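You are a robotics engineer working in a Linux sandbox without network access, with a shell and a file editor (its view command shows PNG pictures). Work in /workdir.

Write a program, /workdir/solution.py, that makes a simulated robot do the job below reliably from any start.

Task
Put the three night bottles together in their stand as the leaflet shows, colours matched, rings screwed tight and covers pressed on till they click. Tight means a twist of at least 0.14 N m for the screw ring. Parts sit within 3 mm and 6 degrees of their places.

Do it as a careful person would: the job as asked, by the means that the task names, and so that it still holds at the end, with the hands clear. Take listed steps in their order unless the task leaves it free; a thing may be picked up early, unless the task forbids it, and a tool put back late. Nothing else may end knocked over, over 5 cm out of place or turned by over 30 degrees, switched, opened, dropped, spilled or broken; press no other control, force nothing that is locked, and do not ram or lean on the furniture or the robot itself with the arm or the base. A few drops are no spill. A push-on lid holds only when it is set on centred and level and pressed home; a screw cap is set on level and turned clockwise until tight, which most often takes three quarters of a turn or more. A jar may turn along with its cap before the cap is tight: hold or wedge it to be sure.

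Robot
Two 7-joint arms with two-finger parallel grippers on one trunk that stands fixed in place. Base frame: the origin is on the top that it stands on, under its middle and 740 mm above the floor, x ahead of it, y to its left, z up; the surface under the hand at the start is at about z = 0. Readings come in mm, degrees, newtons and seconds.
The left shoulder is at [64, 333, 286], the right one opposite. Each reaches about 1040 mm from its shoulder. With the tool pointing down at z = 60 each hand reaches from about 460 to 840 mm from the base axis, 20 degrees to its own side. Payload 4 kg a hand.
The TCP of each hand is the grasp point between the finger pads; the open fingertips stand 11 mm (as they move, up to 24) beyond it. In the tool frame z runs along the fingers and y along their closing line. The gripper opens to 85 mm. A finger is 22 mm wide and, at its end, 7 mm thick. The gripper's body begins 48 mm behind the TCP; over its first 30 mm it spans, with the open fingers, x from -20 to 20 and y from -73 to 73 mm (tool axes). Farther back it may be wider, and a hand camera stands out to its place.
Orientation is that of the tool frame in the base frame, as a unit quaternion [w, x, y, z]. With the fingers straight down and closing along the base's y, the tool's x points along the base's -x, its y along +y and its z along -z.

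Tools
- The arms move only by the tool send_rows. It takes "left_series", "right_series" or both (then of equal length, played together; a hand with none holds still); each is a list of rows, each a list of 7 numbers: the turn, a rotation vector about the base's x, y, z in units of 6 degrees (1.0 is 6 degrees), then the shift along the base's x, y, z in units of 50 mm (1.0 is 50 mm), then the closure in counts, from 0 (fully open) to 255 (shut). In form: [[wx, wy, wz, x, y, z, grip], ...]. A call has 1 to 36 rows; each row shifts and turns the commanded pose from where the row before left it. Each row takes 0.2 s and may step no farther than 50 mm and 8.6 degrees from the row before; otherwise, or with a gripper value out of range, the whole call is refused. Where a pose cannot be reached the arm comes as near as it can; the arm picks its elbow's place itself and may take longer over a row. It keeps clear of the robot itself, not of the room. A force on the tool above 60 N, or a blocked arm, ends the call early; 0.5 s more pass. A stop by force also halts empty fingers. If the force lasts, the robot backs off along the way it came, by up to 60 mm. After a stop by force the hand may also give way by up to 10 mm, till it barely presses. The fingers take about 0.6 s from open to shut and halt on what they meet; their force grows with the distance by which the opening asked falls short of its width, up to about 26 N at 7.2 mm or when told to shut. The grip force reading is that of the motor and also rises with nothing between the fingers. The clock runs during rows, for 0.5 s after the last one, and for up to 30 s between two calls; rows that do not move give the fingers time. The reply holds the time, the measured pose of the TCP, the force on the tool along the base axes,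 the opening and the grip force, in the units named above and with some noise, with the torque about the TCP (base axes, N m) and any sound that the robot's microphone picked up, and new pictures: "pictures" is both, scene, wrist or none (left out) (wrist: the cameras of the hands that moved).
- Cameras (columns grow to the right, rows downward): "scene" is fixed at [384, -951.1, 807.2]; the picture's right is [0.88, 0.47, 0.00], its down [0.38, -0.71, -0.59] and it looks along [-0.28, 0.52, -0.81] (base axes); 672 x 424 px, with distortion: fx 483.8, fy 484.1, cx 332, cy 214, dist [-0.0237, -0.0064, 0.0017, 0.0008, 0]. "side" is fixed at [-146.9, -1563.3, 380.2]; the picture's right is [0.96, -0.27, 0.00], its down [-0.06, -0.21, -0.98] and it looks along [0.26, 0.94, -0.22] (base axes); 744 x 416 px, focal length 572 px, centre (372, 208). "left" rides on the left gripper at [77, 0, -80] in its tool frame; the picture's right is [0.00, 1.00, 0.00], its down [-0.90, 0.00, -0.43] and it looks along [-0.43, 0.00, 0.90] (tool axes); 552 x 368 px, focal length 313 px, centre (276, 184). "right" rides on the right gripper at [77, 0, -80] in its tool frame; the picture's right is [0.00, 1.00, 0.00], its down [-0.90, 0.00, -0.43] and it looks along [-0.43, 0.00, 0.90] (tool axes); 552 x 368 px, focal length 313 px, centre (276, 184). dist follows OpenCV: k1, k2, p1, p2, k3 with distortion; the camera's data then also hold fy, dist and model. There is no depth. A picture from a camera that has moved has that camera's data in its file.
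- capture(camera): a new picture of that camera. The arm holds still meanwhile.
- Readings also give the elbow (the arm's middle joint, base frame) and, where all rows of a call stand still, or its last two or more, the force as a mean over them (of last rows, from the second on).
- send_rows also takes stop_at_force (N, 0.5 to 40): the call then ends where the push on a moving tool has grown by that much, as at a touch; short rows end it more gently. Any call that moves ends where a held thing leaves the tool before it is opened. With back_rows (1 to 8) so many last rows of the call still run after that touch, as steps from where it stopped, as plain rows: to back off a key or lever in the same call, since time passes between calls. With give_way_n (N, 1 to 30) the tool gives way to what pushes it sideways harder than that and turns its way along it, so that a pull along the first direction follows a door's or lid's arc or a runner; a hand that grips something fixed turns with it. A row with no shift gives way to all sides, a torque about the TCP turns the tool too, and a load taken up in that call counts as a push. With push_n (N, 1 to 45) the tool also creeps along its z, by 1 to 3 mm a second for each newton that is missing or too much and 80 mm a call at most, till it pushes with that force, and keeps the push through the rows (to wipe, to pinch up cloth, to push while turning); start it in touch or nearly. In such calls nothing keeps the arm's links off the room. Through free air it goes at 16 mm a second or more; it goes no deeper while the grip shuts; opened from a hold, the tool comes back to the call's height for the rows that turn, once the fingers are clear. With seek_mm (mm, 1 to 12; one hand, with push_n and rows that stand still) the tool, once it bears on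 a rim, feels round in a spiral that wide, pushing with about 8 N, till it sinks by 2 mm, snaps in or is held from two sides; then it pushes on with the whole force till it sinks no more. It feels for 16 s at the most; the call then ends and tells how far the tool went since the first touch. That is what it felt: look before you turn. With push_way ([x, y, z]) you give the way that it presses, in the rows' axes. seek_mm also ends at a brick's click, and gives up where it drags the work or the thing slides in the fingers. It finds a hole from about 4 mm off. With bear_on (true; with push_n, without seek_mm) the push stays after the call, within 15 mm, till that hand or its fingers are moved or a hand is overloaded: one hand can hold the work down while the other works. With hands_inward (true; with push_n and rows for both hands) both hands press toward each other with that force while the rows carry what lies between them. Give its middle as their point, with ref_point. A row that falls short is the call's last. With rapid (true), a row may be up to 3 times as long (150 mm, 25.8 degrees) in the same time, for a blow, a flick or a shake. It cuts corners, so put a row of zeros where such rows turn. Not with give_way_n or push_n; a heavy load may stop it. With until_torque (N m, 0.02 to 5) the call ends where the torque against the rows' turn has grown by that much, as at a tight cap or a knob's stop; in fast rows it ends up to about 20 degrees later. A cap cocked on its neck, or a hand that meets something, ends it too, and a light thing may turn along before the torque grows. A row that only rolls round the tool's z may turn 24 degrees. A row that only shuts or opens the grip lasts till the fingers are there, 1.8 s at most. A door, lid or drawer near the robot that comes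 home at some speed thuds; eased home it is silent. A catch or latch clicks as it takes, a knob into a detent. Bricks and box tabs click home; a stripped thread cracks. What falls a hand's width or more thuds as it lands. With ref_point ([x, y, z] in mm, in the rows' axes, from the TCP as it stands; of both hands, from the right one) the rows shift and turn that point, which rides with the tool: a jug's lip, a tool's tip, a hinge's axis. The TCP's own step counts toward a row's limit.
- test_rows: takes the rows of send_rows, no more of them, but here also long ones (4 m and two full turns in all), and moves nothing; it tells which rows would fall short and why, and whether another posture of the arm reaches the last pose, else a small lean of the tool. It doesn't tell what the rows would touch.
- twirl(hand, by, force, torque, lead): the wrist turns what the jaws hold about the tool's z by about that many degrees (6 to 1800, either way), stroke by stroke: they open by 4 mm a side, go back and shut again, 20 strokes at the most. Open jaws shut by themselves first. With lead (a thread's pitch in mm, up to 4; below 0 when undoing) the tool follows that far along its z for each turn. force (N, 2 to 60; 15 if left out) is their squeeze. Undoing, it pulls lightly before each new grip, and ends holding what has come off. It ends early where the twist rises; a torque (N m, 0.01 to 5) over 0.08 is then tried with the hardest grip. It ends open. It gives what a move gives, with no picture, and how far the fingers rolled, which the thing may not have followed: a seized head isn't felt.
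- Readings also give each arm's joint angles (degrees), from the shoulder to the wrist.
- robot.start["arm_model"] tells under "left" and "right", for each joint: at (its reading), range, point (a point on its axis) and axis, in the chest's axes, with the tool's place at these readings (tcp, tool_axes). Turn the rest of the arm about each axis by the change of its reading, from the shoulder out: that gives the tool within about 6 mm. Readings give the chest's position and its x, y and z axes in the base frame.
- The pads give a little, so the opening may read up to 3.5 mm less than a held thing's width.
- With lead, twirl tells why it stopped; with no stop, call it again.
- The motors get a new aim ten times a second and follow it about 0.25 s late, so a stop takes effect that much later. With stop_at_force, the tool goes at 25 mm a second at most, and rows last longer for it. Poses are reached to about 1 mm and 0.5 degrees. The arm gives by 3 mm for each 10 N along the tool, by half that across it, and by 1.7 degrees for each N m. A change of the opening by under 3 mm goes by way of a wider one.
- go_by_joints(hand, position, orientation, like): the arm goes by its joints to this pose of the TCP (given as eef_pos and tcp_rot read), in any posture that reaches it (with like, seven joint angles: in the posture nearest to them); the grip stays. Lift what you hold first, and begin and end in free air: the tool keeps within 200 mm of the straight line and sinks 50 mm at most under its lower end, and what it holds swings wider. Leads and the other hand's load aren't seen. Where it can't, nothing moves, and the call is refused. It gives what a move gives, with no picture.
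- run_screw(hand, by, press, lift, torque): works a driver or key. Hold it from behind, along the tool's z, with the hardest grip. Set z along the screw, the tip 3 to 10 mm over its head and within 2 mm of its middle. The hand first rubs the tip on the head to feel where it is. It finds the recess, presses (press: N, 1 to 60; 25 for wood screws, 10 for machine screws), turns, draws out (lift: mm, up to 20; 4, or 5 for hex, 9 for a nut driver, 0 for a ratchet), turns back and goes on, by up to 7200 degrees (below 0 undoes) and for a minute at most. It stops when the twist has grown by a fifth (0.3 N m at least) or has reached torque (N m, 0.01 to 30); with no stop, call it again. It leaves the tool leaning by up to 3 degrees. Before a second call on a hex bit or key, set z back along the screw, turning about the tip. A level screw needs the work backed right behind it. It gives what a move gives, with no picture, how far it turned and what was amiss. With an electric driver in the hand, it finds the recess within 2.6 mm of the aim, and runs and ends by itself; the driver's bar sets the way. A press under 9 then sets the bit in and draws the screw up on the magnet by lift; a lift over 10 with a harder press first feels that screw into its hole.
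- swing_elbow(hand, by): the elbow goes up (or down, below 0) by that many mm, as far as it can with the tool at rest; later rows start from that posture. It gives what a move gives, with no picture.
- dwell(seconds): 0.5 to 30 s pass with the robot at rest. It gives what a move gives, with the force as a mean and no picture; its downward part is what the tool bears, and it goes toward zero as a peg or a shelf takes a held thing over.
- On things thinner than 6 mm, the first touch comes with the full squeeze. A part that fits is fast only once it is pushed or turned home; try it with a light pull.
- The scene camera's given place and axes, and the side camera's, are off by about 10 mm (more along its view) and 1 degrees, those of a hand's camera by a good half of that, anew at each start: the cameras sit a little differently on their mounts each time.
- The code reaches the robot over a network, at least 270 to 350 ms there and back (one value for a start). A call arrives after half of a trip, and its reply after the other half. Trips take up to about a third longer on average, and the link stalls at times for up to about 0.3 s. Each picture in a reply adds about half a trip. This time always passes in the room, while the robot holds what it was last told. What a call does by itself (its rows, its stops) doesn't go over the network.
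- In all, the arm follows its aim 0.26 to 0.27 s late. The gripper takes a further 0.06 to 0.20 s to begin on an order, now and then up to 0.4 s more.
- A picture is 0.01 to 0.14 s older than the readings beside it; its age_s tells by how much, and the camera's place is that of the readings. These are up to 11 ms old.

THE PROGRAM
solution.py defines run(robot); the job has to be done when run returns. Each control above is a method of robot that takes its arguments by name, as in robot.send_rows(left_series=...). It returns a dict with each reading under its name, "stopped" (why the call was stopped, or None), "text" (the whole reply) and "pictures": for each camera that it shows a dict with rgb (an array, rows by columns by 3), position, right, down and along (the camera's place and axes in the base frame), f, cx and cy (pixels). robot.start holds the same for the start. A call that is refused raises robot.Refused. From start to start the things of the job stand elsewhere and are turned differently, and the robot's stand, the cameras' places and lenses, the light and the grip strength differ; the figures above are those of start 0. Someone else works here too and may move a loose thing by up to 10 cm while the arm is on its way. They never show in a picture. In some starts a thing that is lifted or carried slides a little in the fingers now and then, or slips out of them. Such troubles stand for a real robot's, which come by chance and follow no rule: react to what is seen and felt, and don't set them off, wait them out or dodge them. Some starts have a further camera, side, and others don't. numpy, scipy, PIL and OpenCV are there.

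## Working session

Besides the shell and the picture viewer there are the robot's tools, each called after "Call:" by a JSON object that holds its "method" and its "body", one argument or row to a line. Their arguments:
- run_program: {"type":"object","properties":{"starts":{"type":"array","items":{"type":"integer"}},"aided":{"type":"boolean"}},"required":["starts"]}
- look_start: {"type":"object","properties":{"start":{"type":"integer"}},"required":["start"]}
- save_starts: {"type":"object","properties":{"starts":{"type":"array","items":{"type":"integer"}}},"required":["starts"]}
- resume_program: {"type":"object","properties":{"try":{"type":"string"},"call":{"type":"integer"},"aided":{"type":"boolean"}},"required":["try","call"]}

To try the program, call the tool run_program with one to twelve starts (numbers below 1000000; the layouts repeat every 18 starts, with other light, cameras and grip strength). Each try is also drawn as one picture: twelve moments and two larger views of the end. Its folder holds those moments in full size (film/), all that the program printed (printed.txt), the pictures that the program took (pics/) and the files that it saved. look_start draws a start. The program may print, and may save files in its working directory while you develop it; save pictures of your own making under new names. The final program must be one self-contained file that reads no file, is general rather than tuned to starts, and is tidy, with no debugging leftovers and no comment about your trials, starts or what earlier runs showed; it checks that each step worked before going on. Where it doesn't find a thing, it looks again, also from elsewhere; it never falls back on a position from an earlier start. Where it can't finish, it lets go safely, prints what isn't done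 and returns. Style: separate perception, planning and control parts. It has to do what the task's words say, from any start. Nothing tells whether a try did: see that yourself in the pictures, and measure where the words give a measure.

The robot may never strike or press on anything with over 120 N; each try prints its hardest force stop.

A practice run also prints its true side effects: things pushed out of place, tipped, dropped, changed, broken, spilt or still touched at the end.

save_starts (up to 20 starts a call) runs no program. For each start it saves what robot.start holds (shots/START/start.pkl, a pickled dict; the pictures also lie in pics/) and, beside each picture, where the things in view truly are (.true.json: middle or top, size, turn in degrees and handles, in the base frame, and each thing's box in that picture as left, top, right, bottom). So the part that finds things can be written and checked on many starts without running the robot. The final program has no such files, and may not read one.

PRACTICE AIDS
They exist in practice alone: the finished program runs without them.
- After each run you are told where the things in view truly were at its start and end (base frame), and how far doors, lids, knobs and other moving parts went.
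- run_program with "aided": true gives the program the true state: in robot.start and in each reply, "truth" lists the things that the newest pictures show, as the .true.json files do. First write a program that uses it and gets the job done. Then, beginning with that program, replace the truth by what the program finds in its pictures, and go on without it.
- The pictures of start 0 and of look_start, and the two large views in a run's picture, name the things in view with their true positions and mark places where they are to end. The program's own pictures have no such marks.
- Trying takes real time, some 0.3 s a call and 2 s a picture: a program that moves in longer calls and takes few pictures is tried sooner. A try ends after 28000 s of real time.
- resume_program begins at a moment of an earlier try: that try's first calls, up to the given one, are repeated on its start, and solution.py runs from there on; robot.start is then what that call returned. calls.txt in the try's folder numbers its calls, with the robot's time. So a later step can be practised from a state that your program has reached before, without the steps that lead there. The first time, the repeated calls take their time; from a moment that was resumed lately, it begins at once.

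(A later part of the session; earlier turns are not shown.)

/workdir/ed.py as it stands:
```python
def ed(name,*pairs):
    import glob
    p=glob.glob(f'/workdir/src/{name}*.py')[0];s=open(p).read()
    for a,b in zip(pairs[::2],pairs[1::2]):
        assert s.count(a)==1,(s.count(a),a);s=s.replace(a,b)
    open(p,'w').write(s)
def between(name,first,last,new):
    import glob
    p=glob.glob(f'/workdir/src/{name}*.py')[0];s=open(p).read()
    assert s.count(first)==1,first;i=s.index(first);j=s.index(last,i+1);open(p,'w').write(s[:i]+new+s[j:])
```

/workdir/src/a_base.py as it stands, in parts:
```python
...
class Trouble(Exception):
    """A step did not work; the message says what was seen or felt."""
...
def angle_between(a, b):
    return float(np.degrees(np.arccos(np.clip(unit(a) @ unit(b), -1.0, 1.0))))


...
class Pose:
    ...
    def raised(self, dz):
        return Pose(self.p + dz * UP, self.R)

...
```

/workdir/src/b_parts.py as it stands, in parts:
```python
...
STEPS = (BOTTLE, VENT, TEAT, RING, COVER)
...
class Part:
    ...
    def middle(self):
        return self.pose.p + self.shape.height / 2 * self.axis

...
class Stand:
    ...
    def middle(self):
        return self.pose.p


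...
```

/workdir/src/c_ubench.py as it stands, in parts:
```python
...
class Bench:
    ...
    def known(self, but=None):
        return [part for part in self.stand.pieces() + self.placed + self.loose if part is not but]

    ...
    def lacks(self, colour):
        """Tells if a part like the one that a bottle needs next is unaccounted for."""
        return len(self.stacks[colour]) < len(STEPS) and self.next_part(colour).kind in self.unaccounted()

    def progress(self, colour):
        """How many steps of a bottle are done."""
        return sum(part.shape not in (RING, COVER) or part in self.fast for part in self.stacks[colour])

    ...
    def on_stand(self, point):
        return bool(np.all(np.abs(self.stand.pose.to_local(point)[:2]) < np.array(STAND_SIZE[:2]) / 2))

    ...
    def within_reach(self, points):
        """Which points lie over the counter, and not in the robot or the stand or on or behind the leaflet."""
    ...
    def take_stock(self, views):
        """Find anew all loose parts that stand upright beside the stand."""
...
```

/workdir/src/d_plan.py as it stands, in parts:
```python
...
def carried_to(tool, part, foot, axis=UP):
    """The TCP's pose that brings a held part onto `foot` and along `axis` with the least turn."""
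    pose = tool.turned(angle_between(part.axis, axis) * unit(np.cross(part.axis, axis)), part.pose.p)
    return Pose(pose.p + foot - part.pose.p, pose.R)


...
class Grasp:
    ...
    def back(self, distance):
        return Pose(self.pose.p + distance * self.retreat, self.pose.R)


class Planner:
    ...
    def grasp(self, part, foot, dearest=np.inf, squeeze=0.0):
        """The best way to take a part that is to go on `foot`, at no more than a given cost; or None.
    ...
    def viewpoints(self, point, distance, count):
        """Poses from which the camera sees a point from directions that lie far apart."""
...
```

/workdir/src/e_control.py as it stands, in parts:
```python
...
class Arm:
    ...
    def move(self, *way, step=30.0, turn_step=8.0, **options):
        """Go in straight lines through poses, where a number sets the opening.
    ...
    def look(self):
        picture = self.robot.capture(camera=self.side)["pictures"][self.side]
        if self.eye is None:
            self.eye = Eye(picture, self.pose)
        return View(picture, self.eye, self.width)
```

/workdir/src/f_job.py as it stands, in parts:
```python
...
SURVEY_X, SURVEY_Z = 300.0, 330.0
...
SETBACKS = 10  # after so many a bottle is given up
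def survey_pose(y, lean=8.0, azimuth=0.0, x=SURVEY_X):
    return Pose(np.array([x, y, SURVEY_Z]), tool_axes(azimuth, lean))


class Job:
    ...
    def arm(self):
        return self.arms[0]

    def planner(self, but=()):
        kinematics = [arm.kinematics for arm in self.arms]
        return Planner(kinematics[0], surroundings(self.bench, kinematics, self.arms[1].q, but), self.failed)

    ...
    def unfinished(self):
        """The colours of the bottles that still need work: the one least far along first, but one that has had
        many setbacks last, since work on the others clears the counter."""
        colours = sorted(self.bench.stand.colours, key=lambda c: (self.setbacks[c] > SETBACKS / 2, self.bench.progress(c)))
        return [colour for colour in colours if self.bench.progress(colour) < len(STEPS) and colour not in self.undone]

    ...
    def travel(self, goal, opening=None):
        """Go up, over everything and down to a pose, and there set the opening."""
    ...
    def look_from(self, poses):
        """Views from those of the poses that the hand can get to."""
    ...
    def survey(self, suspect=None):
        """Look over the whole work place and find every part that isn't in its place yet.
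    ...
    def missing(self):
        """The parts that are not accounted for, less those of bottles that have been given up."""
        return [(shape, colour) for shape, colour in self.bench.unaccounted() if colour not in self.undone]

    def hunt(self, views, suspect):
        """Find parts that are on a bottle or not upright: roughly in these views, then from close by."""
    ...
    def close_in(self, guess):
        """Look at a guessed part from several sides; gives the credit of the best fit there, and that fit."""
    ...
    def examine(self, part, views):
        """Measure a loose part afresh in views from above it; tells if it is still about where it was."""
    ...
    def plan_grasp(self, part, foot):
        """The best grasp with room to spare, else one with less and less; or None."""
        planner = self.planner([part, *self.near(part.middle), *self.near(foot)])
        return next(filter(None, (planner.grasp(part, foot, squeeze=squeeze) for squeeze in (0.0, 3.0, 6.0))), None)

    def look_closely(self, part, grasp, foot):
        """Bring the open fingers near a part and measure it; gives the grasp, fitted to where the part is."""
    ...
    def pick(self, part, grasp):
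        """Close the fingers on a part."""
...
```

```bash
cd /workdir && cat build.py ed.py inject.py devtail.py nt.sh; ls; ls runs 2>/dev/null | tail -5
```

```text
"""build.py [dev] : concatenates src into solution.py; dev appends the logging tail."""
import glob,sys
s=''.join(open(f).read() for f in sorted(glob.glob('/workdir/src/*.py')))
if 'dev' in sys.argv: s+="\n\n"+open('/workdir/devtail.py').read()+''.join(f"{a}\n" for a in sys.argv[2:])
open('/workdir/solution.py','w').write(s);compile(s,'solution.py','exec');print(len(s.splitlines()),'lines')
def ed(name,*pairs):
    import glob
    p=glob.glob(f'/workdir/src/{name}*.py')[0];s=open(p).read()
    for a,b in zip(pairs[::2],pairs[1::2]):
        assert s.count(a)==1,(s.count(a),a);s=s.replace(a,b)
    open(p,'w').write(s)
def between(name,first,last,new):
    import glob
    p=glob.glob(f'/workdir/src/{name}*.py')[0];s=open(p).read()
    assert s.count(first)==1,first;i=s.index(first);j=s.index(last,i+1);open(p,'w').write(s[:i]+new+s[j:])
def _drop(j,what):
    a=j.arm;_R[0].note('INJECT drop',what,j.held,a.pose.p);print('INJECT',what[:3],a.pose.p);a.move(a.width+14,a.width+14);a.move(SHUT);raise Trouble('the held thing left the tool')
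_travel=Job.travel;_lower=Job.lower;_advance=Job.advance
def _due(j,kind):
    if j.held is None:return None
    for i,f in enumerate(PLAN):
        if f[0]==kind and f[1]==j.held.shape.name and f[2]==sum(p.shape is j.held.shape for p in j.bench.placed):return PLAN.pop(i)
def travel(j,goal,opening=None):
    f=_R[0].tag=='hover' and _due(j,'carry')
    if f:
        way=[j.arm.aim]+j.planner().route(j.arm.aim,goal,j.arm.width,j.held.skin);d=np.cumsum([0]+[np.linalg.norm(a.p-b.p) for a,b in zip(way,way[1:])]);t=f[3]*d[-1];i=int(np.searchsorted(d,t));u=(t-d[i-1])/(d[i]-d[i-1])
        j.arm.move(*way[1:i],Pose(way[i-1].p*(1-u)+way[i].p*u,turn(u*turn_between(way[i-1].R,way[i].R))@way[i-1].R),step=28.);_drop(j,f)
    _travel(j,goal,opening)
def lower(j,foot):
    f=_due(j,'hover')
    if f:j.arm.move(Pose(j.arm.aim.p+[f[3],0,0],j.arm.aim.R));_drop(j,f)
    f=_due(j,'askew')
    if f:
        _R[0].note('INJECT',f);j.seated=Pose(j.seated.p+[0,f[3],0],j.seated.R);j.arm.touch(j.seated.raised(20),j.seated.raised(-2.5));return True
    return _lower(j,foot)
def advance(j,c):
    if time.time()-_R[0].t0>CAP:j.undone={c:'time cap' for c in j.unfinished()};return
    _advance(j,c)
Job.travel,Job.lower,Job.advance=travel,lower,advance
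PLAN,CAP=[],3600
_run=run
def run(robot):
    global PLAN
    import pickle,glob
    for f in glob.glob('/workdir/shots/*/start.pkl'):
        if np.allclose(pickle.load(open(f,'rb'))['pictures']['scene']['position'],robot.start['pictures']['scene']['position']):PLAN=list(PLANS.get(int(f.split('/')[-2]),[]))
    _run(robot)
import sys,time,traceback
sys.path.insert(0,'/workdir')
from devrobot import Logged
np.set_printoptions(precision=1,suppress=True,linewidth=170)
_R=[None]
import ctypes
cv2.setNumThreads(1)
    for _n in('scipy_openblas_set_num_threads64_','scipy_openblas_set_num_threads','openblas_set_num_threads'):
        if hasattr(ctypes.CDLL(_l),_n):getattr(ctypes.CDLL(_l),_n)(1)
def _truth(part):
    names={'bottle':'night bottle','vent':'vent tube','teat':'silicone teat','ring':'screw ring','cover':'teat cover'}
    T=[t for t in _R[0].last.get('truth',[]) if t['name']==names[part.shape.name]]
    if not T:return ''
    t=min(T,key=lambda t:np.linalg.norm(part.middle-t['centre']));return f"err={part.middle-t['centre']} tilt={part.tilt:.1f}/{t['tilt']}"
def _wrap(cls,name,after=None):
    if not hasattr(cls,name):return
    f=getattr(cls,name)
    def g(self,*a,**k):
        rb=_R[0];old=rb.tag
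        if cls is Job:rb.tag=name
        if name=='advance':rb.note('=====',STEPS[self.bench.progress(a[0])].name,a[0])
        try:r=f(self,*a,**k)
        except Trouble as e:
            if not getattr(e,'seen',0):rb.note('TROUBLE',name,e);e.seen=1
            raise
        finally:rb.tag=old
        if after:rb.note(name,after(self,r,*a))
        return r
    setattr(cls,name,g)
for _n in('set_up','advance','look_closely','pick','place','release','hover','screw','click','inspect','empty_hand','find_stand_again','withdraw'):_wrap(Job,_n)
_wrap(Job,'survey',lambda j,r,*a:f"missing {[(s.name,c) for s,c in j.missing()]} leaflet {j.bench.leaflet} spots {len(j.bench.bare_spots)} shift {j.arm.eye.shift}")
_wrap(Job,'hunt',lambda j,r,*a:[f"{p} {p.middle} {p.tilt:.0f}" for p in j.bench.loose if p.tilt>3])
_wrap(Job,'examine',lambda j,r,p,v:f"{r} {p} {_truth(p)}")
_wrap(Job,'measure_held',lambda j,r:f"{j.held.middle} {_truth(r[1])}")
_wrap(Job,'measure_goal',lambda j,r,*a:r)
_wrap(Job,'lower',lambda j,r,f:f"{r} dz={j.arm.pose.p[2]-j.seated.p[2]:.1f}")
_wrap(Job,'confirm',lambda j,r,p,*a:[_truth(q) for q in j.bench.loose if gap(q.middle,p.middle)<30])
_wrap(Job,'review',lambda j,r,c:(len(j.bench.stacks[c]),[f'{q} {q.pose.p} {q.tilt:.0f} '+_truth(q) for q in j.bench.loose if j.bench.on_stand(q.middle)]))
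_wrap(Job,'lift_free',lambda j,r,c:r)
_wrap(Job,'sunk_to',lambda j,r,p,l:f"{r} {_truth(p)}")
_wrap(Job,'plan_grasp',lambda j,r,p,f:r and f"direct={r.direct} low={r.seat.low} az={r.pose.azimuth:.0f} lean={angle_between(-r.pose.R[:,2],UP):.0f} slant={angle_between(-r.pose.R[:,2],p.axis):.0f}")
def _fn(name,show):
    f=globals()[name]
    def g(*a,**k):
        r=f(*a,**k);_R[0].note(name,show(r,*a));return r
    globals()[name]=g
_fn('follow',lambda r,t,*a:f"sup={r[1]:.2f} d={r[0].p-t.pose.p} turn={angle_between(r[0].R[:,2],t.axis):.1f}")
_fn('pin_down',lambda r,*a:f"{r[0]:.2f} {r[1] and (r[1].middle,round(r[1].tilt))}")
_ff=Job.run
def run(robot):
    rb=_R[0]=robot if 'tag' in vars(robot) else Logged(robot)
    try:
        j=Job(rb);_R.append(j);j.run()
    except Exception:
        rb.note(traceback.format_exc());print('CRASH',traceback.format_exc()[-420:])
    finally:
        rb.save();print('sim',round(rb.last['time']),'calls',len(rb.log),'real',round(time.time()-rb.t0),'MB',__import__('resource').getrusage(0).ru_maxrss//1024)
#!/bin/bash
# nt.sh run from-pattern count [skip] : the notes of a trace, compactly
awk '/^[0-9]/{n=$1} /^   #/{sub(/^   # /,"");print n,$0}' runs/$1/trace.txt | sed -n "/$2/,\$p" | grep -E "INJECT|TROUBLE|review|hunt|plan_grasp|examine|survey missing \[\(|empty_hand|resting" | grep -v "review (., \[\])" | sed -e 's/ leaflet.*//; s/  */ /g; s/\[ /[/g; s/plan_grasp direct=/G /' | cut -c1-125 | tail -n +${4:-1} | head -$3
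__pycache__
build.py
cs.py
dc.py
devlib.py
devrobot.py
devtail.py
dl.py
dp.py
dv.py
ed.py
exp_ring.py
geo.py
inject.py
kin.py
mont.py
nt.sh
pics
replay.py
runs
shots
solution.py
src
start0
t_acc.py
t_cal.py
t_cal2.py
t_cmd.py
t_col.py
t_cov.py
t_elb.py
t_fall.py
t_find.py
t_fs.py
t_hand.py
t_kin.py
t_low.py
t_mask.py
t_mc.py
t_mem.py
t_noise.py
t_ov.py
t_plan.py
t_prof.py
t_rev.py
t_rev2.py
t_route.py
t_screw.py
t_slide.py
t_teat.py
t_teat2.py
t_tune.py
t_tune2.py
t_w.py
t_x.py
tr.sh
view
024_start14
024_start3
024_start4
024_start6
024_start7
```

```bash
cd /workdir && cat > /tmp/e1.py <<'EOF'
import sys; sys.path.insert(0,'/workdir')
from ed import ed,between
ed('f_',
'SETBACKS = 10  # after so many a bottle is given up',
'PUT_OFF, GIVE_UP = 8, 12  # after so many setbacks at one step, a bottle is left till last, or for good',
'''        self.setbacks, self.undone = Counter(), {}
''',
'''        self.setbacks, self.undone = Counter(), {}  # by colour and step; the reasons by colour
        self.suspect = None  # the colour of the bottle that had the last setback
''',
'''        """The colours of the bottles that still need work: the one least far along first, but one that has had
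        many setbacks last, since work on the others clears the counter."""
        colours = sorted(self.bench.stand.colours, key=lambda c: (self.setbacks[c] > SETBACKS / 2, self.bench.progress(c)))
        return [colour for colour in colours if self.bench.progress(colour) < len(STEPS) and colour not in self.undone]
''',
'''        """The colours of the bottles that still need work, in the order of the steps. Among equals, one that is
        stuck comes last, since work on the others clears the counter."""
        bench = self.bench
        colours = [c for c in bench.stand.colours if bench.progress(c) < len(STEPS) and c not in self.undone]
        return sorted(colours, key=lambda c: (self.tries(c) >= PUT_OFF, bench.progress(c), self.tries(c) >= PUT_OFF / 2))

    def tries(self, colour):
        """How many setbacks a bottle has had at its next step."""
        return self.setbacks[colour, self.bench.progress(colour)]
''',
'''    def survey(self, suspect=None):
        """Look over the whole work place and find every part that isn't in its place yet.

        After a setback, `suspect` is the colour of the bottle that was being worked on.
        """
        bench = self.bench
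        y = bench.stand.middle[1] + 35 * ((self.setbacks[suspect] + 1) % 3 - 1) * (self.setbacks[suspect] > 1)
''',
'''    def survey(self):
        """Look over the whole work place, each time from slightly elsewhere, and find the parts that are left."""
        bench = self.bench
        y = bench.stand.middle[1] + (0, 0, -35, 35)[sum(self.setbacks.values()) % 4]
''',
'        if suspect is None:\n','        if self.suspect is None:\n',
'''        bench.take_stock(views)
        self.hunt(views, suspect)
        if self.missing():
            views += self.look_from([survey_pose(y + offset, lean, azimuth, x) for offset, lean, azimuth, x in (
                (-420, 15, -80, 130), (-450, 8, -40, 260), (-150, 20, -45, 260), (-150, -25, 0, 330),
                (150, -25, 0, 330), (150, 20, 45, 260), (450, 8, 40, 260), (380, 15, 70, 180))])
            bench.take_stock(views)
            self.hunt(views, suspect)
        self.unsure = False
''',
'''        self.hunt(views)
        if self.missing():
            self.hunt(views + self.look_from([survey_pose(y + offset, *rest) for offset, *rest in WIDE_SURVEY]))
        self.unsure = False
''',
'''    def hunt(self, views, suspect):
        """Find parts that are on a bottle or not upright: roughly in these views, then from close by."""
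        bench = self.bench
        for colour in sorted(self.unfinished(), key=lambda colour: colour != suspect):
            if colour == suspect or bench.lacks(colour):
''',
'''    def hunt(self, views):
        """Find the loose parts; those that are on a bottle or not upright roughly in these views, then from close by."""
        bench = self.bench
        bench.take_stock(views)
        for colour in sorted(self.unfinished(), key=lambda colour: colour != self.suspect):
            if colour == self.suspect or bench.lacks(colour):
''',
'''SURVEY_X, SURVEY_Z = 300.0, 330.0
''',
'''SURVEY_X, SURVEY_Z = 300.0, 330.0
SURVEY = ((-300, -12), (-300, 8), (0, 8), (0, -12), (300, -12), (300, 8))  # y from the stand, lean
WIDE_SURVEY = ((-420, 15, -80, 130), (-450, 8, -40, 260), (-150, 20, -45, 260), (-150, -25, 0, 330),
               (150, -25, 0, 330), (150, 20, 45, 260), (450, 8, 40, 260), (380, 15, 70, 180))  # with azimuth and x
''',
'''        plan = [(-300, -12), (-300, 8), (0, 8), (0, -12), (300, -12), (300, 8)]
        if self.arm.pose.p[1] > y:
            plan.reverse()
''',
'''        plan = SURVEY[::-1] if self.arm.pose.p[1] > y else SURVEY
''',
'                self.survey(colour)\n','                self.survey()\n',
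'''        self.setbacks[colour] += 1
        if self.setbacks[colour] == SETBACKS:
''',
'''        self.setbacks[colour, bench.progress(colour)] += 1
        self.suspect = colour
        if self.tries(colour) == GIVE_UP:
''',
'        self.pick(part, grasp)\n','        self.pick(part, grasp, 3 + min(self.tries(colour), 5))\n',
'''    def pick(self, part, grasp):
        """Close the fingers on a part."""
''',
'''    def pick(self, part, grasp, leeway):
        """Close the fingers on a part, unless they meet something more than `leeway` short of the grasp."""
''',
'grasp.pose.p) > 3:','grasp.pose.p) > leeway:',
)
EOF
python3 /tmp/e1.py && python3 build.py && cat t_plan.py t_mc.py t_cov.py | head -120; cat dl.py dv.py cs.py | head -80
```

```text
1959 lines
from dp import *
import sys
# nominal sequence through the planner in every layout
for k in map(int,sys.argv[1:]):
    B=bench_of(k);K,q=arms_of(k);y=B.stand.middle[1]
    B.leaflet=[np.array([300.,y-420,0]),np.array([330.,y+40,0])]
    if len(B.loose)<15:print(k,'only',len(B.loose));continue
    cur=Pose(np.array([300,y+300,330.]),tool_axes(0,8));out=[];t0=time.time()
    near=lambda pt:[p for p in B.placed if gap(p.middle,pt)<15 and p.shape is not BOTTLE]
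    PL=lambda but=():Planner(K[0],surroundings(B,K,q,but))
    for sh,c in product(STEPS,COLOURS):
        part=[p for p in B.loose if (p.shape,p.colour)==(sh,OWN_COLOUR.get(sh,c))][0];foot=B.foot_for(sh,c)
        g=PL([part,*near(foot)]).grasp(part,foot)
        if g is None or not g.direct:out.append(f'NOGRASP {sh.name}');break
        r1=PL().route(cur,g.back(55).raised(90),60);B.loose.remove(part);held=part.at(g.pose.inner(part.pose))
        pose,m=PL(near(foot)).placing(g.pose,part,foot,g.seat.opening)
        clear=max([foot[2]+sh.height]+[o.skin[:,2].max() for o in B.placed])+6-foot[2]
        r2=PL().route(g.pose.raised(15),pose.raised(clear),g.seat.width,held.skin)
        part.pose=standing(foot);B.stacks[c].append(part);cur=pose.raised(55);s=''
        if sh is RING:run=PL([part,*near(foot)]).stroke(part);s=f's{run[0]-run[-1]:.0f}'
        out.append(f"{sh.name[0]}{angle_between(-g.pose.R[:,2],UP):.0f}/{m:.0f}/{r1 and round(r1[0].p[2])}/{r2 and round(r2[0].p[2])}{s}")
    print(k,*out,round(time.time()-t0))
"""Monte Carlo of the planner on fallen parts."""
from dp import *
import sys,replay
def real_bench(run):
    f=f'view/bench_{run}.pkl'
    if not os.path.exists(f):
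        n=[e['n'] for e in log(run) if e['tag']=='look_closely'][0];j,G=replay.replay(run,n);b=j.bench
        pickle.dump((b.leaflet,b.bare_spots,b.stand.colours,b.stand.pose.p,b.stand.pose.R,[(p.shape.name,p.colour,p.pose.p) for p in b.loose]),open(f,'wb'))
    lf,sp,cs,p,R,lo=pickle.load(open(f,'rb'));B=Bench(Stand(cs,Pose(p,R)),[[64,333,0],[64,-333,0]]);B.leaflet,B.bare_spots=lf,sp
    N={s.name:s for s in STEPS};B.loose=[Part(N[n],c,standing(p)) for n,c,p in lo];B.note_rack();return B
rng=np.random.default_rng(int(sys.argv[1]));N=int(sys.argv[2])
for name in sys.argv[3:]:
  flip=name.endswith('!');sh=[s for s in STEPS if s.name==name.strip('!')][0];out=[];t0=time.time()
  while len(out)<N:
    k=int(rng.choice([3,4,7,10]));B=real_bench(f'021_start{k}');K,q=arms_of(k);ci=rng.integers(3);c=B.stand.colours[ci]
    for s,cc in product(STEPS,B.stand.colours):
        p=[p for p in B.loose if p.kind==(s,OWN_COLOUR.get(s,cc))][0];B.loose.remove(p)
        if (s,cc)==(sh,c):break
        B.stacks[cc].append(p.at(standing(B.foot_for(s,cc))))
    foot=B.foot_for(sh,c);near=[p for p in B.placed if gap(p.middle,foot)<15 and p.shape is not BOTTLE];PL=lambda but=():Planner(K[0],surroundings(B,K,q,but))
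    xy=np.array([rng.uniform(*eval(os.environ.get('X','70,420'))),B.stand.middle[1]+(1 if k==7 else 1)*(rng.uniform(0,420) if sh in(BOTTLE,VENT) else rng.uniform(-420,60)),0])
    part=p.at(standing(xy+[0,0,sh.height],-UP)) if flip else come_to_rest(p.at(standing(xy,heading(rng.uniform(0,360)))),0.)
    if PL().obstacles.distances(part.skin).min()<1 or not B.within_reach(part.middle[None])[0]:continue
    s='' if len(PL().viewpoints(part.middle,260,3))>1 else f'v{part.middle[0]:.0f}';cur=Pose(np.array([300,xy[1],330.]),tool_axes(0,8))
    for _ in range(5):
        for sq in (0,3,6):
            g=PL(near).grasp(part,foot,squeeze=sq)
            if g:s+='+'*(sq//3);break
        if g is None:s+=f'N({part.middle[0]:.0f},{part.middle[1]-B.stand.middle[1]:.0f},room{PL().obstacles.distances(part.skin).min():.0f})';break
        if not PL().route(cur,g.back(55).raised(90),60):
            s+=f'R{part.middle[0]:.0f}';P=PL();goal=g.back(55).raised(90)
            if os.environ.get('WHY'):
                print('start',why(P,cur,60));print('goal ',why(P,goal,60))
                for z in (200,300):
                    a,b=(p_.lifted_to(max(z,p_.p[2])) for p_ in(cur,goal));way=[a,*P.crossing(a,b),b];r=[P.room(w,60) for w in way];print(z,np.round(r),why(P,way[int(np.argmin(r))],60))
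            break
        held=part.at(g.pose.inner(part.pose))
        if g.direct:
            pose,m=PL(near).placing(g.pose,part,foot,g.seat.opening);clear=max([foot[2]+sh.height]+[o.skin[:,2].max() for o in B.placed])+6-foot[2]
            s+=f'D{pose.lean:.0f}' if PL().route(g.pose.raised(15),pose.raised(clear),g.seat.width,held.skin) else f'r{pose.lean:.0f}';break
        w=3*np.minimum(PL().obstacles.distances(B.bare_spots+30*UP),130)+1000-np.linalg.norm(B.bare_spots-g.pose.p,axis=1)
        pose=PL(near).resting(g.pose.raised(15),held,g.seat.opening,B.bare_spots[peaks(w,B.bare_spots,70,0,7)],foot)
        if pose is None:s+='X';break
        h=held.at(pose.outer(held.pose));part=come_to_rest(h,0.);s+=f'u{h.tilt:.0f}/{pose.lean:.0f}' if part.tilt<3 else 'l';cur=Pose(pose.p-30*pose.R[:,2]+30*UP,pose.R)
    out.append(s)
  print(name,round((time.time()-t0)/N),'s:',*out,flush=True)
from dv import *
import dv
base=contour_of
def variant(mode):
    def f(thing,view,heights=ALL_HEIGHTS):
        c=base(thing,view,heights)
        if getattr(thing,'shape',None) is COVER:
            if mode=='plain':c.signs[:]=0
            if mode=='half':c.signs[::2]=0
            if mode=='3of4':c.signs[np.arange(len(c))%4>0]=0
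        return c
    dv.contour_of=f
R={}
for run in ['020_start%d'%s for s in(0,1,2,5,7,8,11,13)]:
    E,S=cal2(run);L=log(run);tr=open(f'runs/{run}/trace.txt').read().split('\n');cur=''
    for i,l in enumerate(tr):
        if '=====' in l:cur=l[11:].split()
        if ' pic ' in l and cur and cur[0]=='cover' and l.split()[2] in('measure_held','confirm'):
            n=int(l.split()[0]);v=view_of(run,n,E);p=nearest_part(v,'cover');p.colour=cur[1];kind=l.split()[2]
            if p.t['tilt']>1.5:continue
            for mode in('col','plain','half','3of4'):
                variant(mode)
                if kind=='confirm':a,b=Freedom((2,2,.5)),Freedom((7,7,7),(12,12,0))
                else:a,b=Freedom((1,1.5,1),(.5,1,.5),v.tool.R),Freedom((9,1.5,9),(1,14,1),v.tool.R)
                near,far=track(p,[v],a,1),track(p,[v],b,4)
                R.setdefault((kind,mode),[]).append([near[1],far[1]-near[1],np.linalg.norm(far[0].p-near[0].p),angle_between(far[0].R[:,2],UP),*v.tool.R.T@(near[0].p-p.pose.p),int(run[9:])])
for k,a in R.items():
    a=np.array(a);bad=(a[:,2]>3)|(a[:,3]>5);e=a[:,4:7].copy()
    for r in set(a[:,7]):e[a[:,7]==r]-=e[a[:,7]==r].mean(0)
    print(k,len(a),'near sup min/med %.2f %.2f'%(a[:,0].min(),np.median(a[:,0])),'far wrong',bad.sum(),'gain of wrong',np.sort(a[bad,1])[::-1][:5],'err mean',a[:,4:7].mean(0),'sd',e.std(0))
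import pickle,cv2,numpy as np,functools
@functools.lru_cache(40)
def log(run): return pickle.load(open(f'/workdir/runs/{run}/log.pkl','rb'))
def pic(e,cam=None):
    cams=e['reply']['cams'];c=dict(cams[cam] if cam else next(iter(cams.values())));c['rgb']=cv2.imdecode(c['rgb'],1);return c
def bgr(e,cam=None): return pic(e,cam)['rgb'][...,::-1].copy()
def sheet(items,cols=4,scale=.8,out='view/a.png'):
    from mont import mont
    ims=[bgr(log(r)[n]) for r,n in items];cv2.imwrite(out,mont(ims,cols,scale,[f"{r[-7:]} {n} {log(r)[n]['tag']}" for r,n in items]))
def find(run,tag): return [(run,e['n']) for e in log(run) if e['tag']==tag and e['name']=='capture']
"""Development helpers for perception on logged runs."""
import glob,os,time
from dl import *
from mont import mont
exec(compile(''.join(open(f).read() for f in sorted(glob.glob('/workdir/src/[a-d]*.py'))),'core','exec'))
np.set_printoptions(precision=2,suppress=True,linewidth=190,sign=' ')
FULL=['017_start%d'%s for s in(2,6,7,8,9,10,11,13,14,15,17)]+['015_start0'];SHORT=['016_start%d'%s for s in(1,3,4,5)]
SH={'night bottle':BOTTLE,'vent tube':VENT,'silicone teat':TEAT,'screw ring':RING,'teat cover':COVER}
qm=lambda q:Rotation.from_quat([*q[1:],q[0]]).as_matrix()
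def side_of(run): return 'left' if int(run.split('start')[1])%18==7 else 'right'
def new_eye(run):
    e=log(run)[0];s=side_of(run);r=e['reply'];E=Eye(pic(e,s),Pose(np.array(r[s+'_eef_pos']),qm(r[s+'_tcp_rot'])));return E
def view_of(run,n,eye):
    e=log(run)[n];v=View(pic(e),eye,e['reply'][side_of(run)+'_width']);v.e=e;return v
def colour_at(part,v):
    if part.shape is VENT:return 'teal'
    if part.shape is TEAT:return 'white'
    best=[]
    for c in COLOURS:
        P=part.pose.to_base([[r*np.cos(a),r*np.sin(a),z] for a in np.arange(0,6.28,.3) for r,z in {'bottle':[(26,62)],'ring':[(19,20),(23,6)],'cover':[(15,40),(20,25)],'well':[(33,0),(30,0),(36,0)]}[part.shape.name]])
        u=np.clip(v.project(P).astype(int),0,v.size-1);best.append(v.mask(c)[u[:,1],u[:,0]].sum())
    return COLOURS[int(np.argmax(best))]
def truth_parts(v,name=None):
    out=[]
    for t in v.e['reply']['truth']:
        if t['name'] in SH and (name is None or name in SH[t['name']].name):
            sh=SH[t['name']];c=np.array(t['centre']);z=(c[2]-sh.height/2+(t['foot_top_z'][0]+t['foot_top_z'][1]-sh.height)/2)/2 if t['tilt']==0 else c[2]-sh.height/2
            if abs(z-4)<.9:z=4.
            p=Part(sh,'',standing([c[0],c[1],z]));p.colour=colour_at(p,v);p.t=t;out.append(p)
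    return out
def truth_stand(v):
    t=[t for t in v.e['reply']['truth'] if 'stand' in t['name']]
    return Stand(COLOURS,Pose(np.array([*t[0]['centre'][:2],32.]),turn([0,0,t[0]['yaw']]))) if t else None
def overlay(v,things,crop=None,scale=3,floor=ALL_HEIGHTS,text=''):
    im=bgr(v.e);im=np.clip((im/255.)**.75*270,0,255).astype(np.uint8);im=cv2.resize(im,None,fx=scale,fy=scale,interpolation=cv2.INTER_CUBIC);allp=[]
    for t in things:
        c=contour_of(t,v,floor);allp.append(c.pixels)
        for p,s in zip(c.pixels,c.signs):cv2.circle(im,tuple(np.rint(((p+.5)*scale-.5)*16).astype(int)),14,(0,255,0) if s else (0,0,255),-1,cv2.LINE_AA,4)
    if crop:
        P=np.vstack(allp);m=(P.min(0)+P.max(0))/2 if len(P) else v.size/2;m=np.clip(m,crop/2,v.size-crop/2);x,y=((m-crop/2)*scale).astype(int);im=im[y:y+int(crop*scale),x:x+int(crop*scale)].copy()
    cv2.putText(im,text,(3,14),0,.5,(0,255,255),1,cv2.LINE_AA)
    return im
def cal(run,verbose=False):
    f=f'/workdir/view/cal_{run}.pkl'
    if not os.path.exists(f) or verbose:
        E=new_eye(run);ns=[n for _,n in find(run,'survey')+find(run,'calib')]
        E.balance(pic(log(run)[ns[2]]));V=[view_of(run,n,E) for n in ns];S0=truth_stand(V[-1]);t0=time.time()
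        S=find_stand(V[:3]);t1=time.time();p0=S.pose.p;ok=calibrate(S,V[2:])
        if verbose:print(run,ok,S.colours,'rough',p0-S0.pose.p,'err',S.pose.p-S0.pose.p,'shift',E.shift,round(t1-t0,1),round(E.white_warmth,3))
        pickle.dump((E.shift,E.twist,E.green,E.white_warmth,E.white_brightness,S.colours,S.pose.p,S.pose.R),open(f,'wb'))
    E=new_eye(run);E.shift,E.twist,E.green,E.white_warmth,E.white_brightness,cs,p,R=pickle.load(open(f,'rb'));return E,Stand(cs,Pose(p,R))
def nearest_part(v,name):
    P=truth_parts(v,name);return min(P,key=lambda p:gap(p.pose.p,v.tool.p)) if P else None
def cal2(run):
    """Eye and stand of a try made by the vision program."""
    f=f'/workdir/view/cal_{run}.pkl';L=log(run);sd=side_of(run)
    ns=[n for _,n in find(run,'set_up') if sd in L[n]['reply']['cams']];r=L[ns[0]]['reply']
    E=Eye(pic(L[ns[0]]),Pose(np.array(r[sd+'_eef_pos']),qm(r[sd+'_tcp_rot'])))
    if not os.path.exists(f):
        V=[view_of(run,n,E) for n in ns[-4:]];S=find_stand(V[:1]);calibrate(S,V)
        pickle.dump((E.shift,E.twist,E.green,E.white_warmth,E.white_brightness,S.colours,S.pose.p,S.pose.R),open(f,'wb'))
    E.shift,E.twist,E.green,E.white_warmth,E.white_brightness,cs,p,R=pickle.load(open(f,'rb'));return E,Stand(cs,Pose(p,R))
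"""cs.py run call call ... : sheet of the pictures of a clean run's capture calls (a-b for a range)."""
import sys,cv2,glob
from mont import mont
run=sys.argv[1];C=[l.split() for l in open(f'/workdir/runs/{run}/calls.txt')];caps=[int(c[0]) for c in C if c[3]=='capture'];T={int(c[0]):c[1] for c in C}
F=[f for f in sorted(glob.glob(f'/workdir/runs/{run}/pics/*.png'),key=lambda f:int(f.split('/')[-1].split('_')[0])) if not f.split('/')[-1].startswith('000_')];assert len(F)==len(caps),(len(F),len(caps))
want=[]
for a in sys.argv[2:]:
    lo,hi=map(int,(a.split('-')*2)[:2]);want+=[c for c in caps if lo<=c<=hi]
```

```bash
cd /workdir && cat > /tmp/e2.py <<'EOF'
import sys; sys.path.insert(0,'/workdir')
from ed import ed,between
between('f_','    def look_closely(self','    def pick(self','''    def look_closely(self, part, grasp, foot, wary):
        """Bring the open fingers near a part and measure it; gives the grasp, fitted to where the part is.

        A part that lies otherwise than was thought, or when `wary` one that doesn't show, is looked at from all round.
        """
        arm = self.arm
        for _ in range(3):
            planned = copy(part)
            self.travel(grasp.back(55).raised(90), grasp.seat.opening)
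            views = [arm.look()]
            arm.move(grasp.back(55))
            seen = self.examine(part, views + [arm.look()])
            turned = angle_between(part.axis, planned.axis) > 8
            if seen and not turned and np.linalg.norm(part.middle - planned.middle) < 4:
                return replace(grasp, pose=carried_to(grasp.pose, planned, part.pose.p, part.axis))
            if (turned or wary and not seen) and not self.bench.on_stand(part.middle):
                sure, found = self.close_in(part)
                if sure > FAIR_CREDIT:
                    seen, part.pose = True, found.pose
            if not seen:
                raise Trouble("it is no longer where it was")
            grasp = self.plan_grasp(part, foot)
            if grasp is None:
                raise Trouble("the fingers can't get at it")
        raise Trouble("it doesn't keep still")

''')
ed('f_','self.look_closely(part, grasp, foot)','self.look_closely(part, grasp, foot, self.tries(colour) > 0)',
'[(0.55, None)]','[(FAIR_CREDIT, None)]','finds[-1][0] < 0.65','finds[-1][0] < GOOD_CREDIT',
'''        bench, views = self.bench, self.look_from(self.planner().viewpoints(guess.middle, 260, 3))
''','''        views, known = self.look_from(self.planner().viewpoints(guess.middle, 260, 3)), self.bench.known(but=guess)
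''','< 110) & bench.within_reach(points)','< 110) & self.bench.within_reach(points)',
'views, bench.known(), near)[:6], views, bench.known())','views, known, near)[:6], views, known)',
'PUT_OFF, GIVE_UP =','FAIR_CREDIT, GOOD_CREDIT = 0.55, 0.65  # for a fallen part: enough to go by, and to look no further\nPUT_OFF, GIVE_UP =')
EOF
python3 /tmp/e2.py && python3 build.py && (python3 t_plan.py $(seq 0 8) > /tmp/p1 2>&1 & python3 t_plan.py $(seq 9 17) > /tmp/p2 2>&1; wait; cat /tmp/p1 /tmp/p2 | cut -c1-330)
```

```text
1969 lines
0 b25/12/330/240 b25/12/172/240 b25/12/172/240 v25/5/172/240 v25/5/197/260 v25/5/197/260 t25/9/197/180 t25/9/200/200 t25/9/200/200 r25/11/200/200s108 r25/11/200/200s108 r25/11/200/200s108 c15/12/200/220 c25/12/220/220 c25/12/201/220 13
1 b25/12/330/240 b25/12/172/240 b25/12/172/240 v25/5/172/240 v25/5/197/260 v25/5/197/260 t25/9/197/180 t25/9/200/200 t25/9/200/200 r25/11/200/200s108 r25/11/200/200s108 r25/11/200/200s108 c15/12/200/200 c25/12/200/220 c25/12/201/220 13
2 b25/12/330/240 b25/12/172/240 b25/12/172/240 v25/5/172/240 v25/5/197/260 v25/5/197/260 t25/9/197/180 t25/9/200/200 t25/9/200/200 r25/11/200/200s108 r25/11/200/200s108 r25/11/200/200s108 c15/12/200/220 c25/12/220/220 c25/12/201/220 14
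3 b25/12/330/240 b25/12/172/240 b25/12/172/240 v25/5/172/240 v25/5/197/260 v25/5/197/260 t25/9/197/180 t25/9/200/200 t25/9/200/200 r25/11/200/200s108 r25/11/200/200s108 r25/11/200/200s108 c25/12/200/200 c25/12/201/220 c25/12/201/220 13
4 b25/12/330/240 b25/12/172/240 b25/12/172/240 v25/5/172/240 v25/5/197/260 v25/5/197/260 t25/9/197/180 t25/9/200/200 t25/9/200/200 r25/11/200/200s108 r25/11/200/200s108 r25/11/200/200s108 c25/12/200/200 c25/12/201/220 c25/12/201/220 12
5 b25/12/330/240 b25/12/172/240 b25/12/172/240 v25/5/172/240 v25/5/197/260 v25/5/197/260 t25/9/197/180 t25/9/200/200 t25/9/200/200 r25/11/200/200s108 r25/11/200/200s108 r25/11/200/200s108 c25/12/200/200 c25/12/201/220 c25/12/201/220 14
6 b25/12/330/240 b25/12/172/240 b25/12/172/240 v25/5/172/240 v25/5/197/260 v25/5/197/260 t25/9/197/180 t25/9/200/200 t25/9/200/200 r25/11/200/200s108 r25/11/200/200s108 r25/11/200/200s108 c25/12/200/200 c25/12/220/220 c25/12/201/220 13
7 b25/12/330/240 b25/12/172/240 b25/12/172/240 v25/5/172/240 v25/5/197/260 v25/5/197/260 t25/9/197/180 t25/9/200/200 t25/9/340/200 r25/11/200/200s108 r25/11/200/200s108 r25/11/200/200s108 c25/12/200/200 c15/12/201/220 c25/12/200/220 14
8 b25/12/330/240 b25/12/172/240 b25/12/172/240 v25/5/172/240 v25/5/197/260 v25/5/197/260 t25/9/197/180 t25/9/200/200 t25/9/200/200 r25/11/200/200s108 r25/11/200/200s108 r25/11/200/200s108 c25/12/200/200 c25/12/201/220 c25/12/201/220 13
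9 b25/12/330/240 b25/12/172/240 b25/12/172/240 v25/5/172/240 v25/5/197/260 v25/5/197/260 t25/9/197/180 t25/9/200/200 t25/9/200/200 r25/11/200/200s108 r25/11/200/200s108 r25/11/200/200s108 c15/12/200/220 c25/12/220/220 c25/12/201/220 13
10 b25/12/330/240 b25/12/172/240 b25/12/172/240 v25/5/172/240 v25/5/197/260 v25/5/197/260 t25/9/197/180 t25/9/200/200 t25/9/200/200 r25/11/200/200s108 r25/11/200/200s108 r25/11/200/200s108 c25/12/200/200 c25/12/220/220 c25/12/201/220 11
11 b25/12/330/240 b25/12/172/240 b25/12/172/240 v25/5/172/240 v25/5/197/260 v25/5/197/260 t25/9/197/180 t25/9/200/200 t25/9/200/200 r25/11/200/200s108 r25/11/200/200s108 r25/11/200/200s108 c25/12/200/200 c25/12/201/220 c25/12/201/220 13
12 b25/12/330/240 b25/12/172/240 b25/12/172/240 v25/5/172/240 v25/5/197/260 v25/5/197/260 t25/9/197/180 t25/9/200/200 t25/9/200/200 r25/11/200/200s108 r25/11/200/200s108 r25/11/200/200s108 c25/12/200/200 c25/12/201/220 c25/12/201/220 13
13 b25/12/330/240 b25/12/172/240 b25/12/172/240 v25/5/172/240 v25/5/197/260 v25/5/197/260 t25/9/197/180 t25/9/200/200 t25/9/200/200 r25/11/200/200s108 r25/11/200/200s108 r25/11/200/200s108 c25/12/200/200 c25/12/201/220 c25/12/201/220 12
14 b25/12/330/240 b25/12/172/240 b25/12/172/240 v25/5/172/240 v25/5/197/260 v25/5/197/260 t25/9/197/180 t25/9/200/200 t25/9/200/200 r25/11/200/200s108 r25/11/200/200s108 r25/11/200/200s108 c25/12/200/200 c15/12/201/220 c25/12/200/220 13
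15 b25/12/330/240 b25/12/172/240 b25/12/172/240 v25/5/172/240 v25/5/197/260 v25/5/197/260 t25/9/197/180 t25/9/200/200 t25/9/200/200 r25/11/200/200s108 r25/11/200/200s108 r25/11/200/200s108 c25/12/200/200 c25/12/201/220 c25/12/201/220 13
16 b25/12/330/240 b25/12/172/240 b25/12/172/240 v25/5/172/240 v25/5/197/260 v25/5/197/260 t25/9/197/180 t25/9/200/200 t25/9/200/200 r25/11/200/200s108 r25/11/200/200s108 r25/11/200/200s108 c25/12/200/200 c25/12/201/220 c25/12/201/220 13
17 b25/12/330/240 b25/12/172/240 b25/12/172/240 v25/5/172/240 v25/5/197/260 v25/5/197/260 t25/9/197/180 t25/9/200/200 t25/9/200/200 r25/11/200/200s108 r25/11/200/200s108 r25/11/200/200s108 c15/12/200/200 c25/12/200/220 c25/12/201/220 12
```

```bash
cd /workdir && ls runs | tail -20; ls runs/024_start6; tail -2 runs/024_start6/solution.py 2>/dev/null | cut -c1-1200; for s in 6 11 12; do grep INJECT runs/024_start$s/printed.txt; done
```

```text
022_start18
022_start19
022_start20
022_start21
022_start22
022_start23
022_start24
022_start25
023_start1
023_start2
023_start3
023_start4
024_start11
024_start12
024_start13
024_start14
024_start3
024_start4
024_start6
024_start7
calls.txt
film
film.png
log.pkl
pics
printed.txt
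solution.py
trace.txt
    _run(robot)
PLANS={3:[('carry','teat',0,.55),('carry','ring',1,.6)],4:[('carry','ring',0,.75),('carry','cover',2,.5)],6:[('carry','bottle',1,.5),('carry','teat',2,.8)],11:[('carry','vent',1,.7),('carry','cover',0,.85)],12:[('carry','bottle',2,.85),('hover','ring',1,4.)],13:[('carry','vent',0,.4),('hover','teat',1,5.)],7:[('carry','teat',1,.35),('carry','ring',2,.9)],14:[('hover','vent',2,6.),('carry','cover',1,.3)]}
INJECT ('carry', 'bottle', 1) [ 188.6 -160.4  242. ]
INJECT ('carry', 'vent', 1) [ 288.3 -239.1  258.2]
INJECT ('carry', 'cover', 0) [ 250.4 -300.5  199.3]
INJECT ('carry', 'bottle', 2) [ 267.3 -389.3  239.8]
INJECT ('hover', 'ring', 1) [ 200.9 -345.1  156.2]
```

```bash
cd /workdir && python3 build.py dev "$(cat inject.py)" "PLANS={0:[('carry','bottle',0,.15),('carry','cover',0,.2)],1:[('carry','vent',0,.2),('carry','ring',0,.15)],2:[('carry','teat',0,.1),('carry','cover',1,.6)],5:[('carry','bottle',1,.7),('carry','ring',2,.4)],11:[('carry','vent',1,.7),('carry','cover',0,.85)],8:[('carry','vent',2,.9),('carry','teat',1,.65)],9:[('carry','bottle',2,.35),('hover','cover',1,7.)],10:[('carry','teat',2,.9),('carry','cover',2,.92)]}"
```

```text
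2062 lines
```

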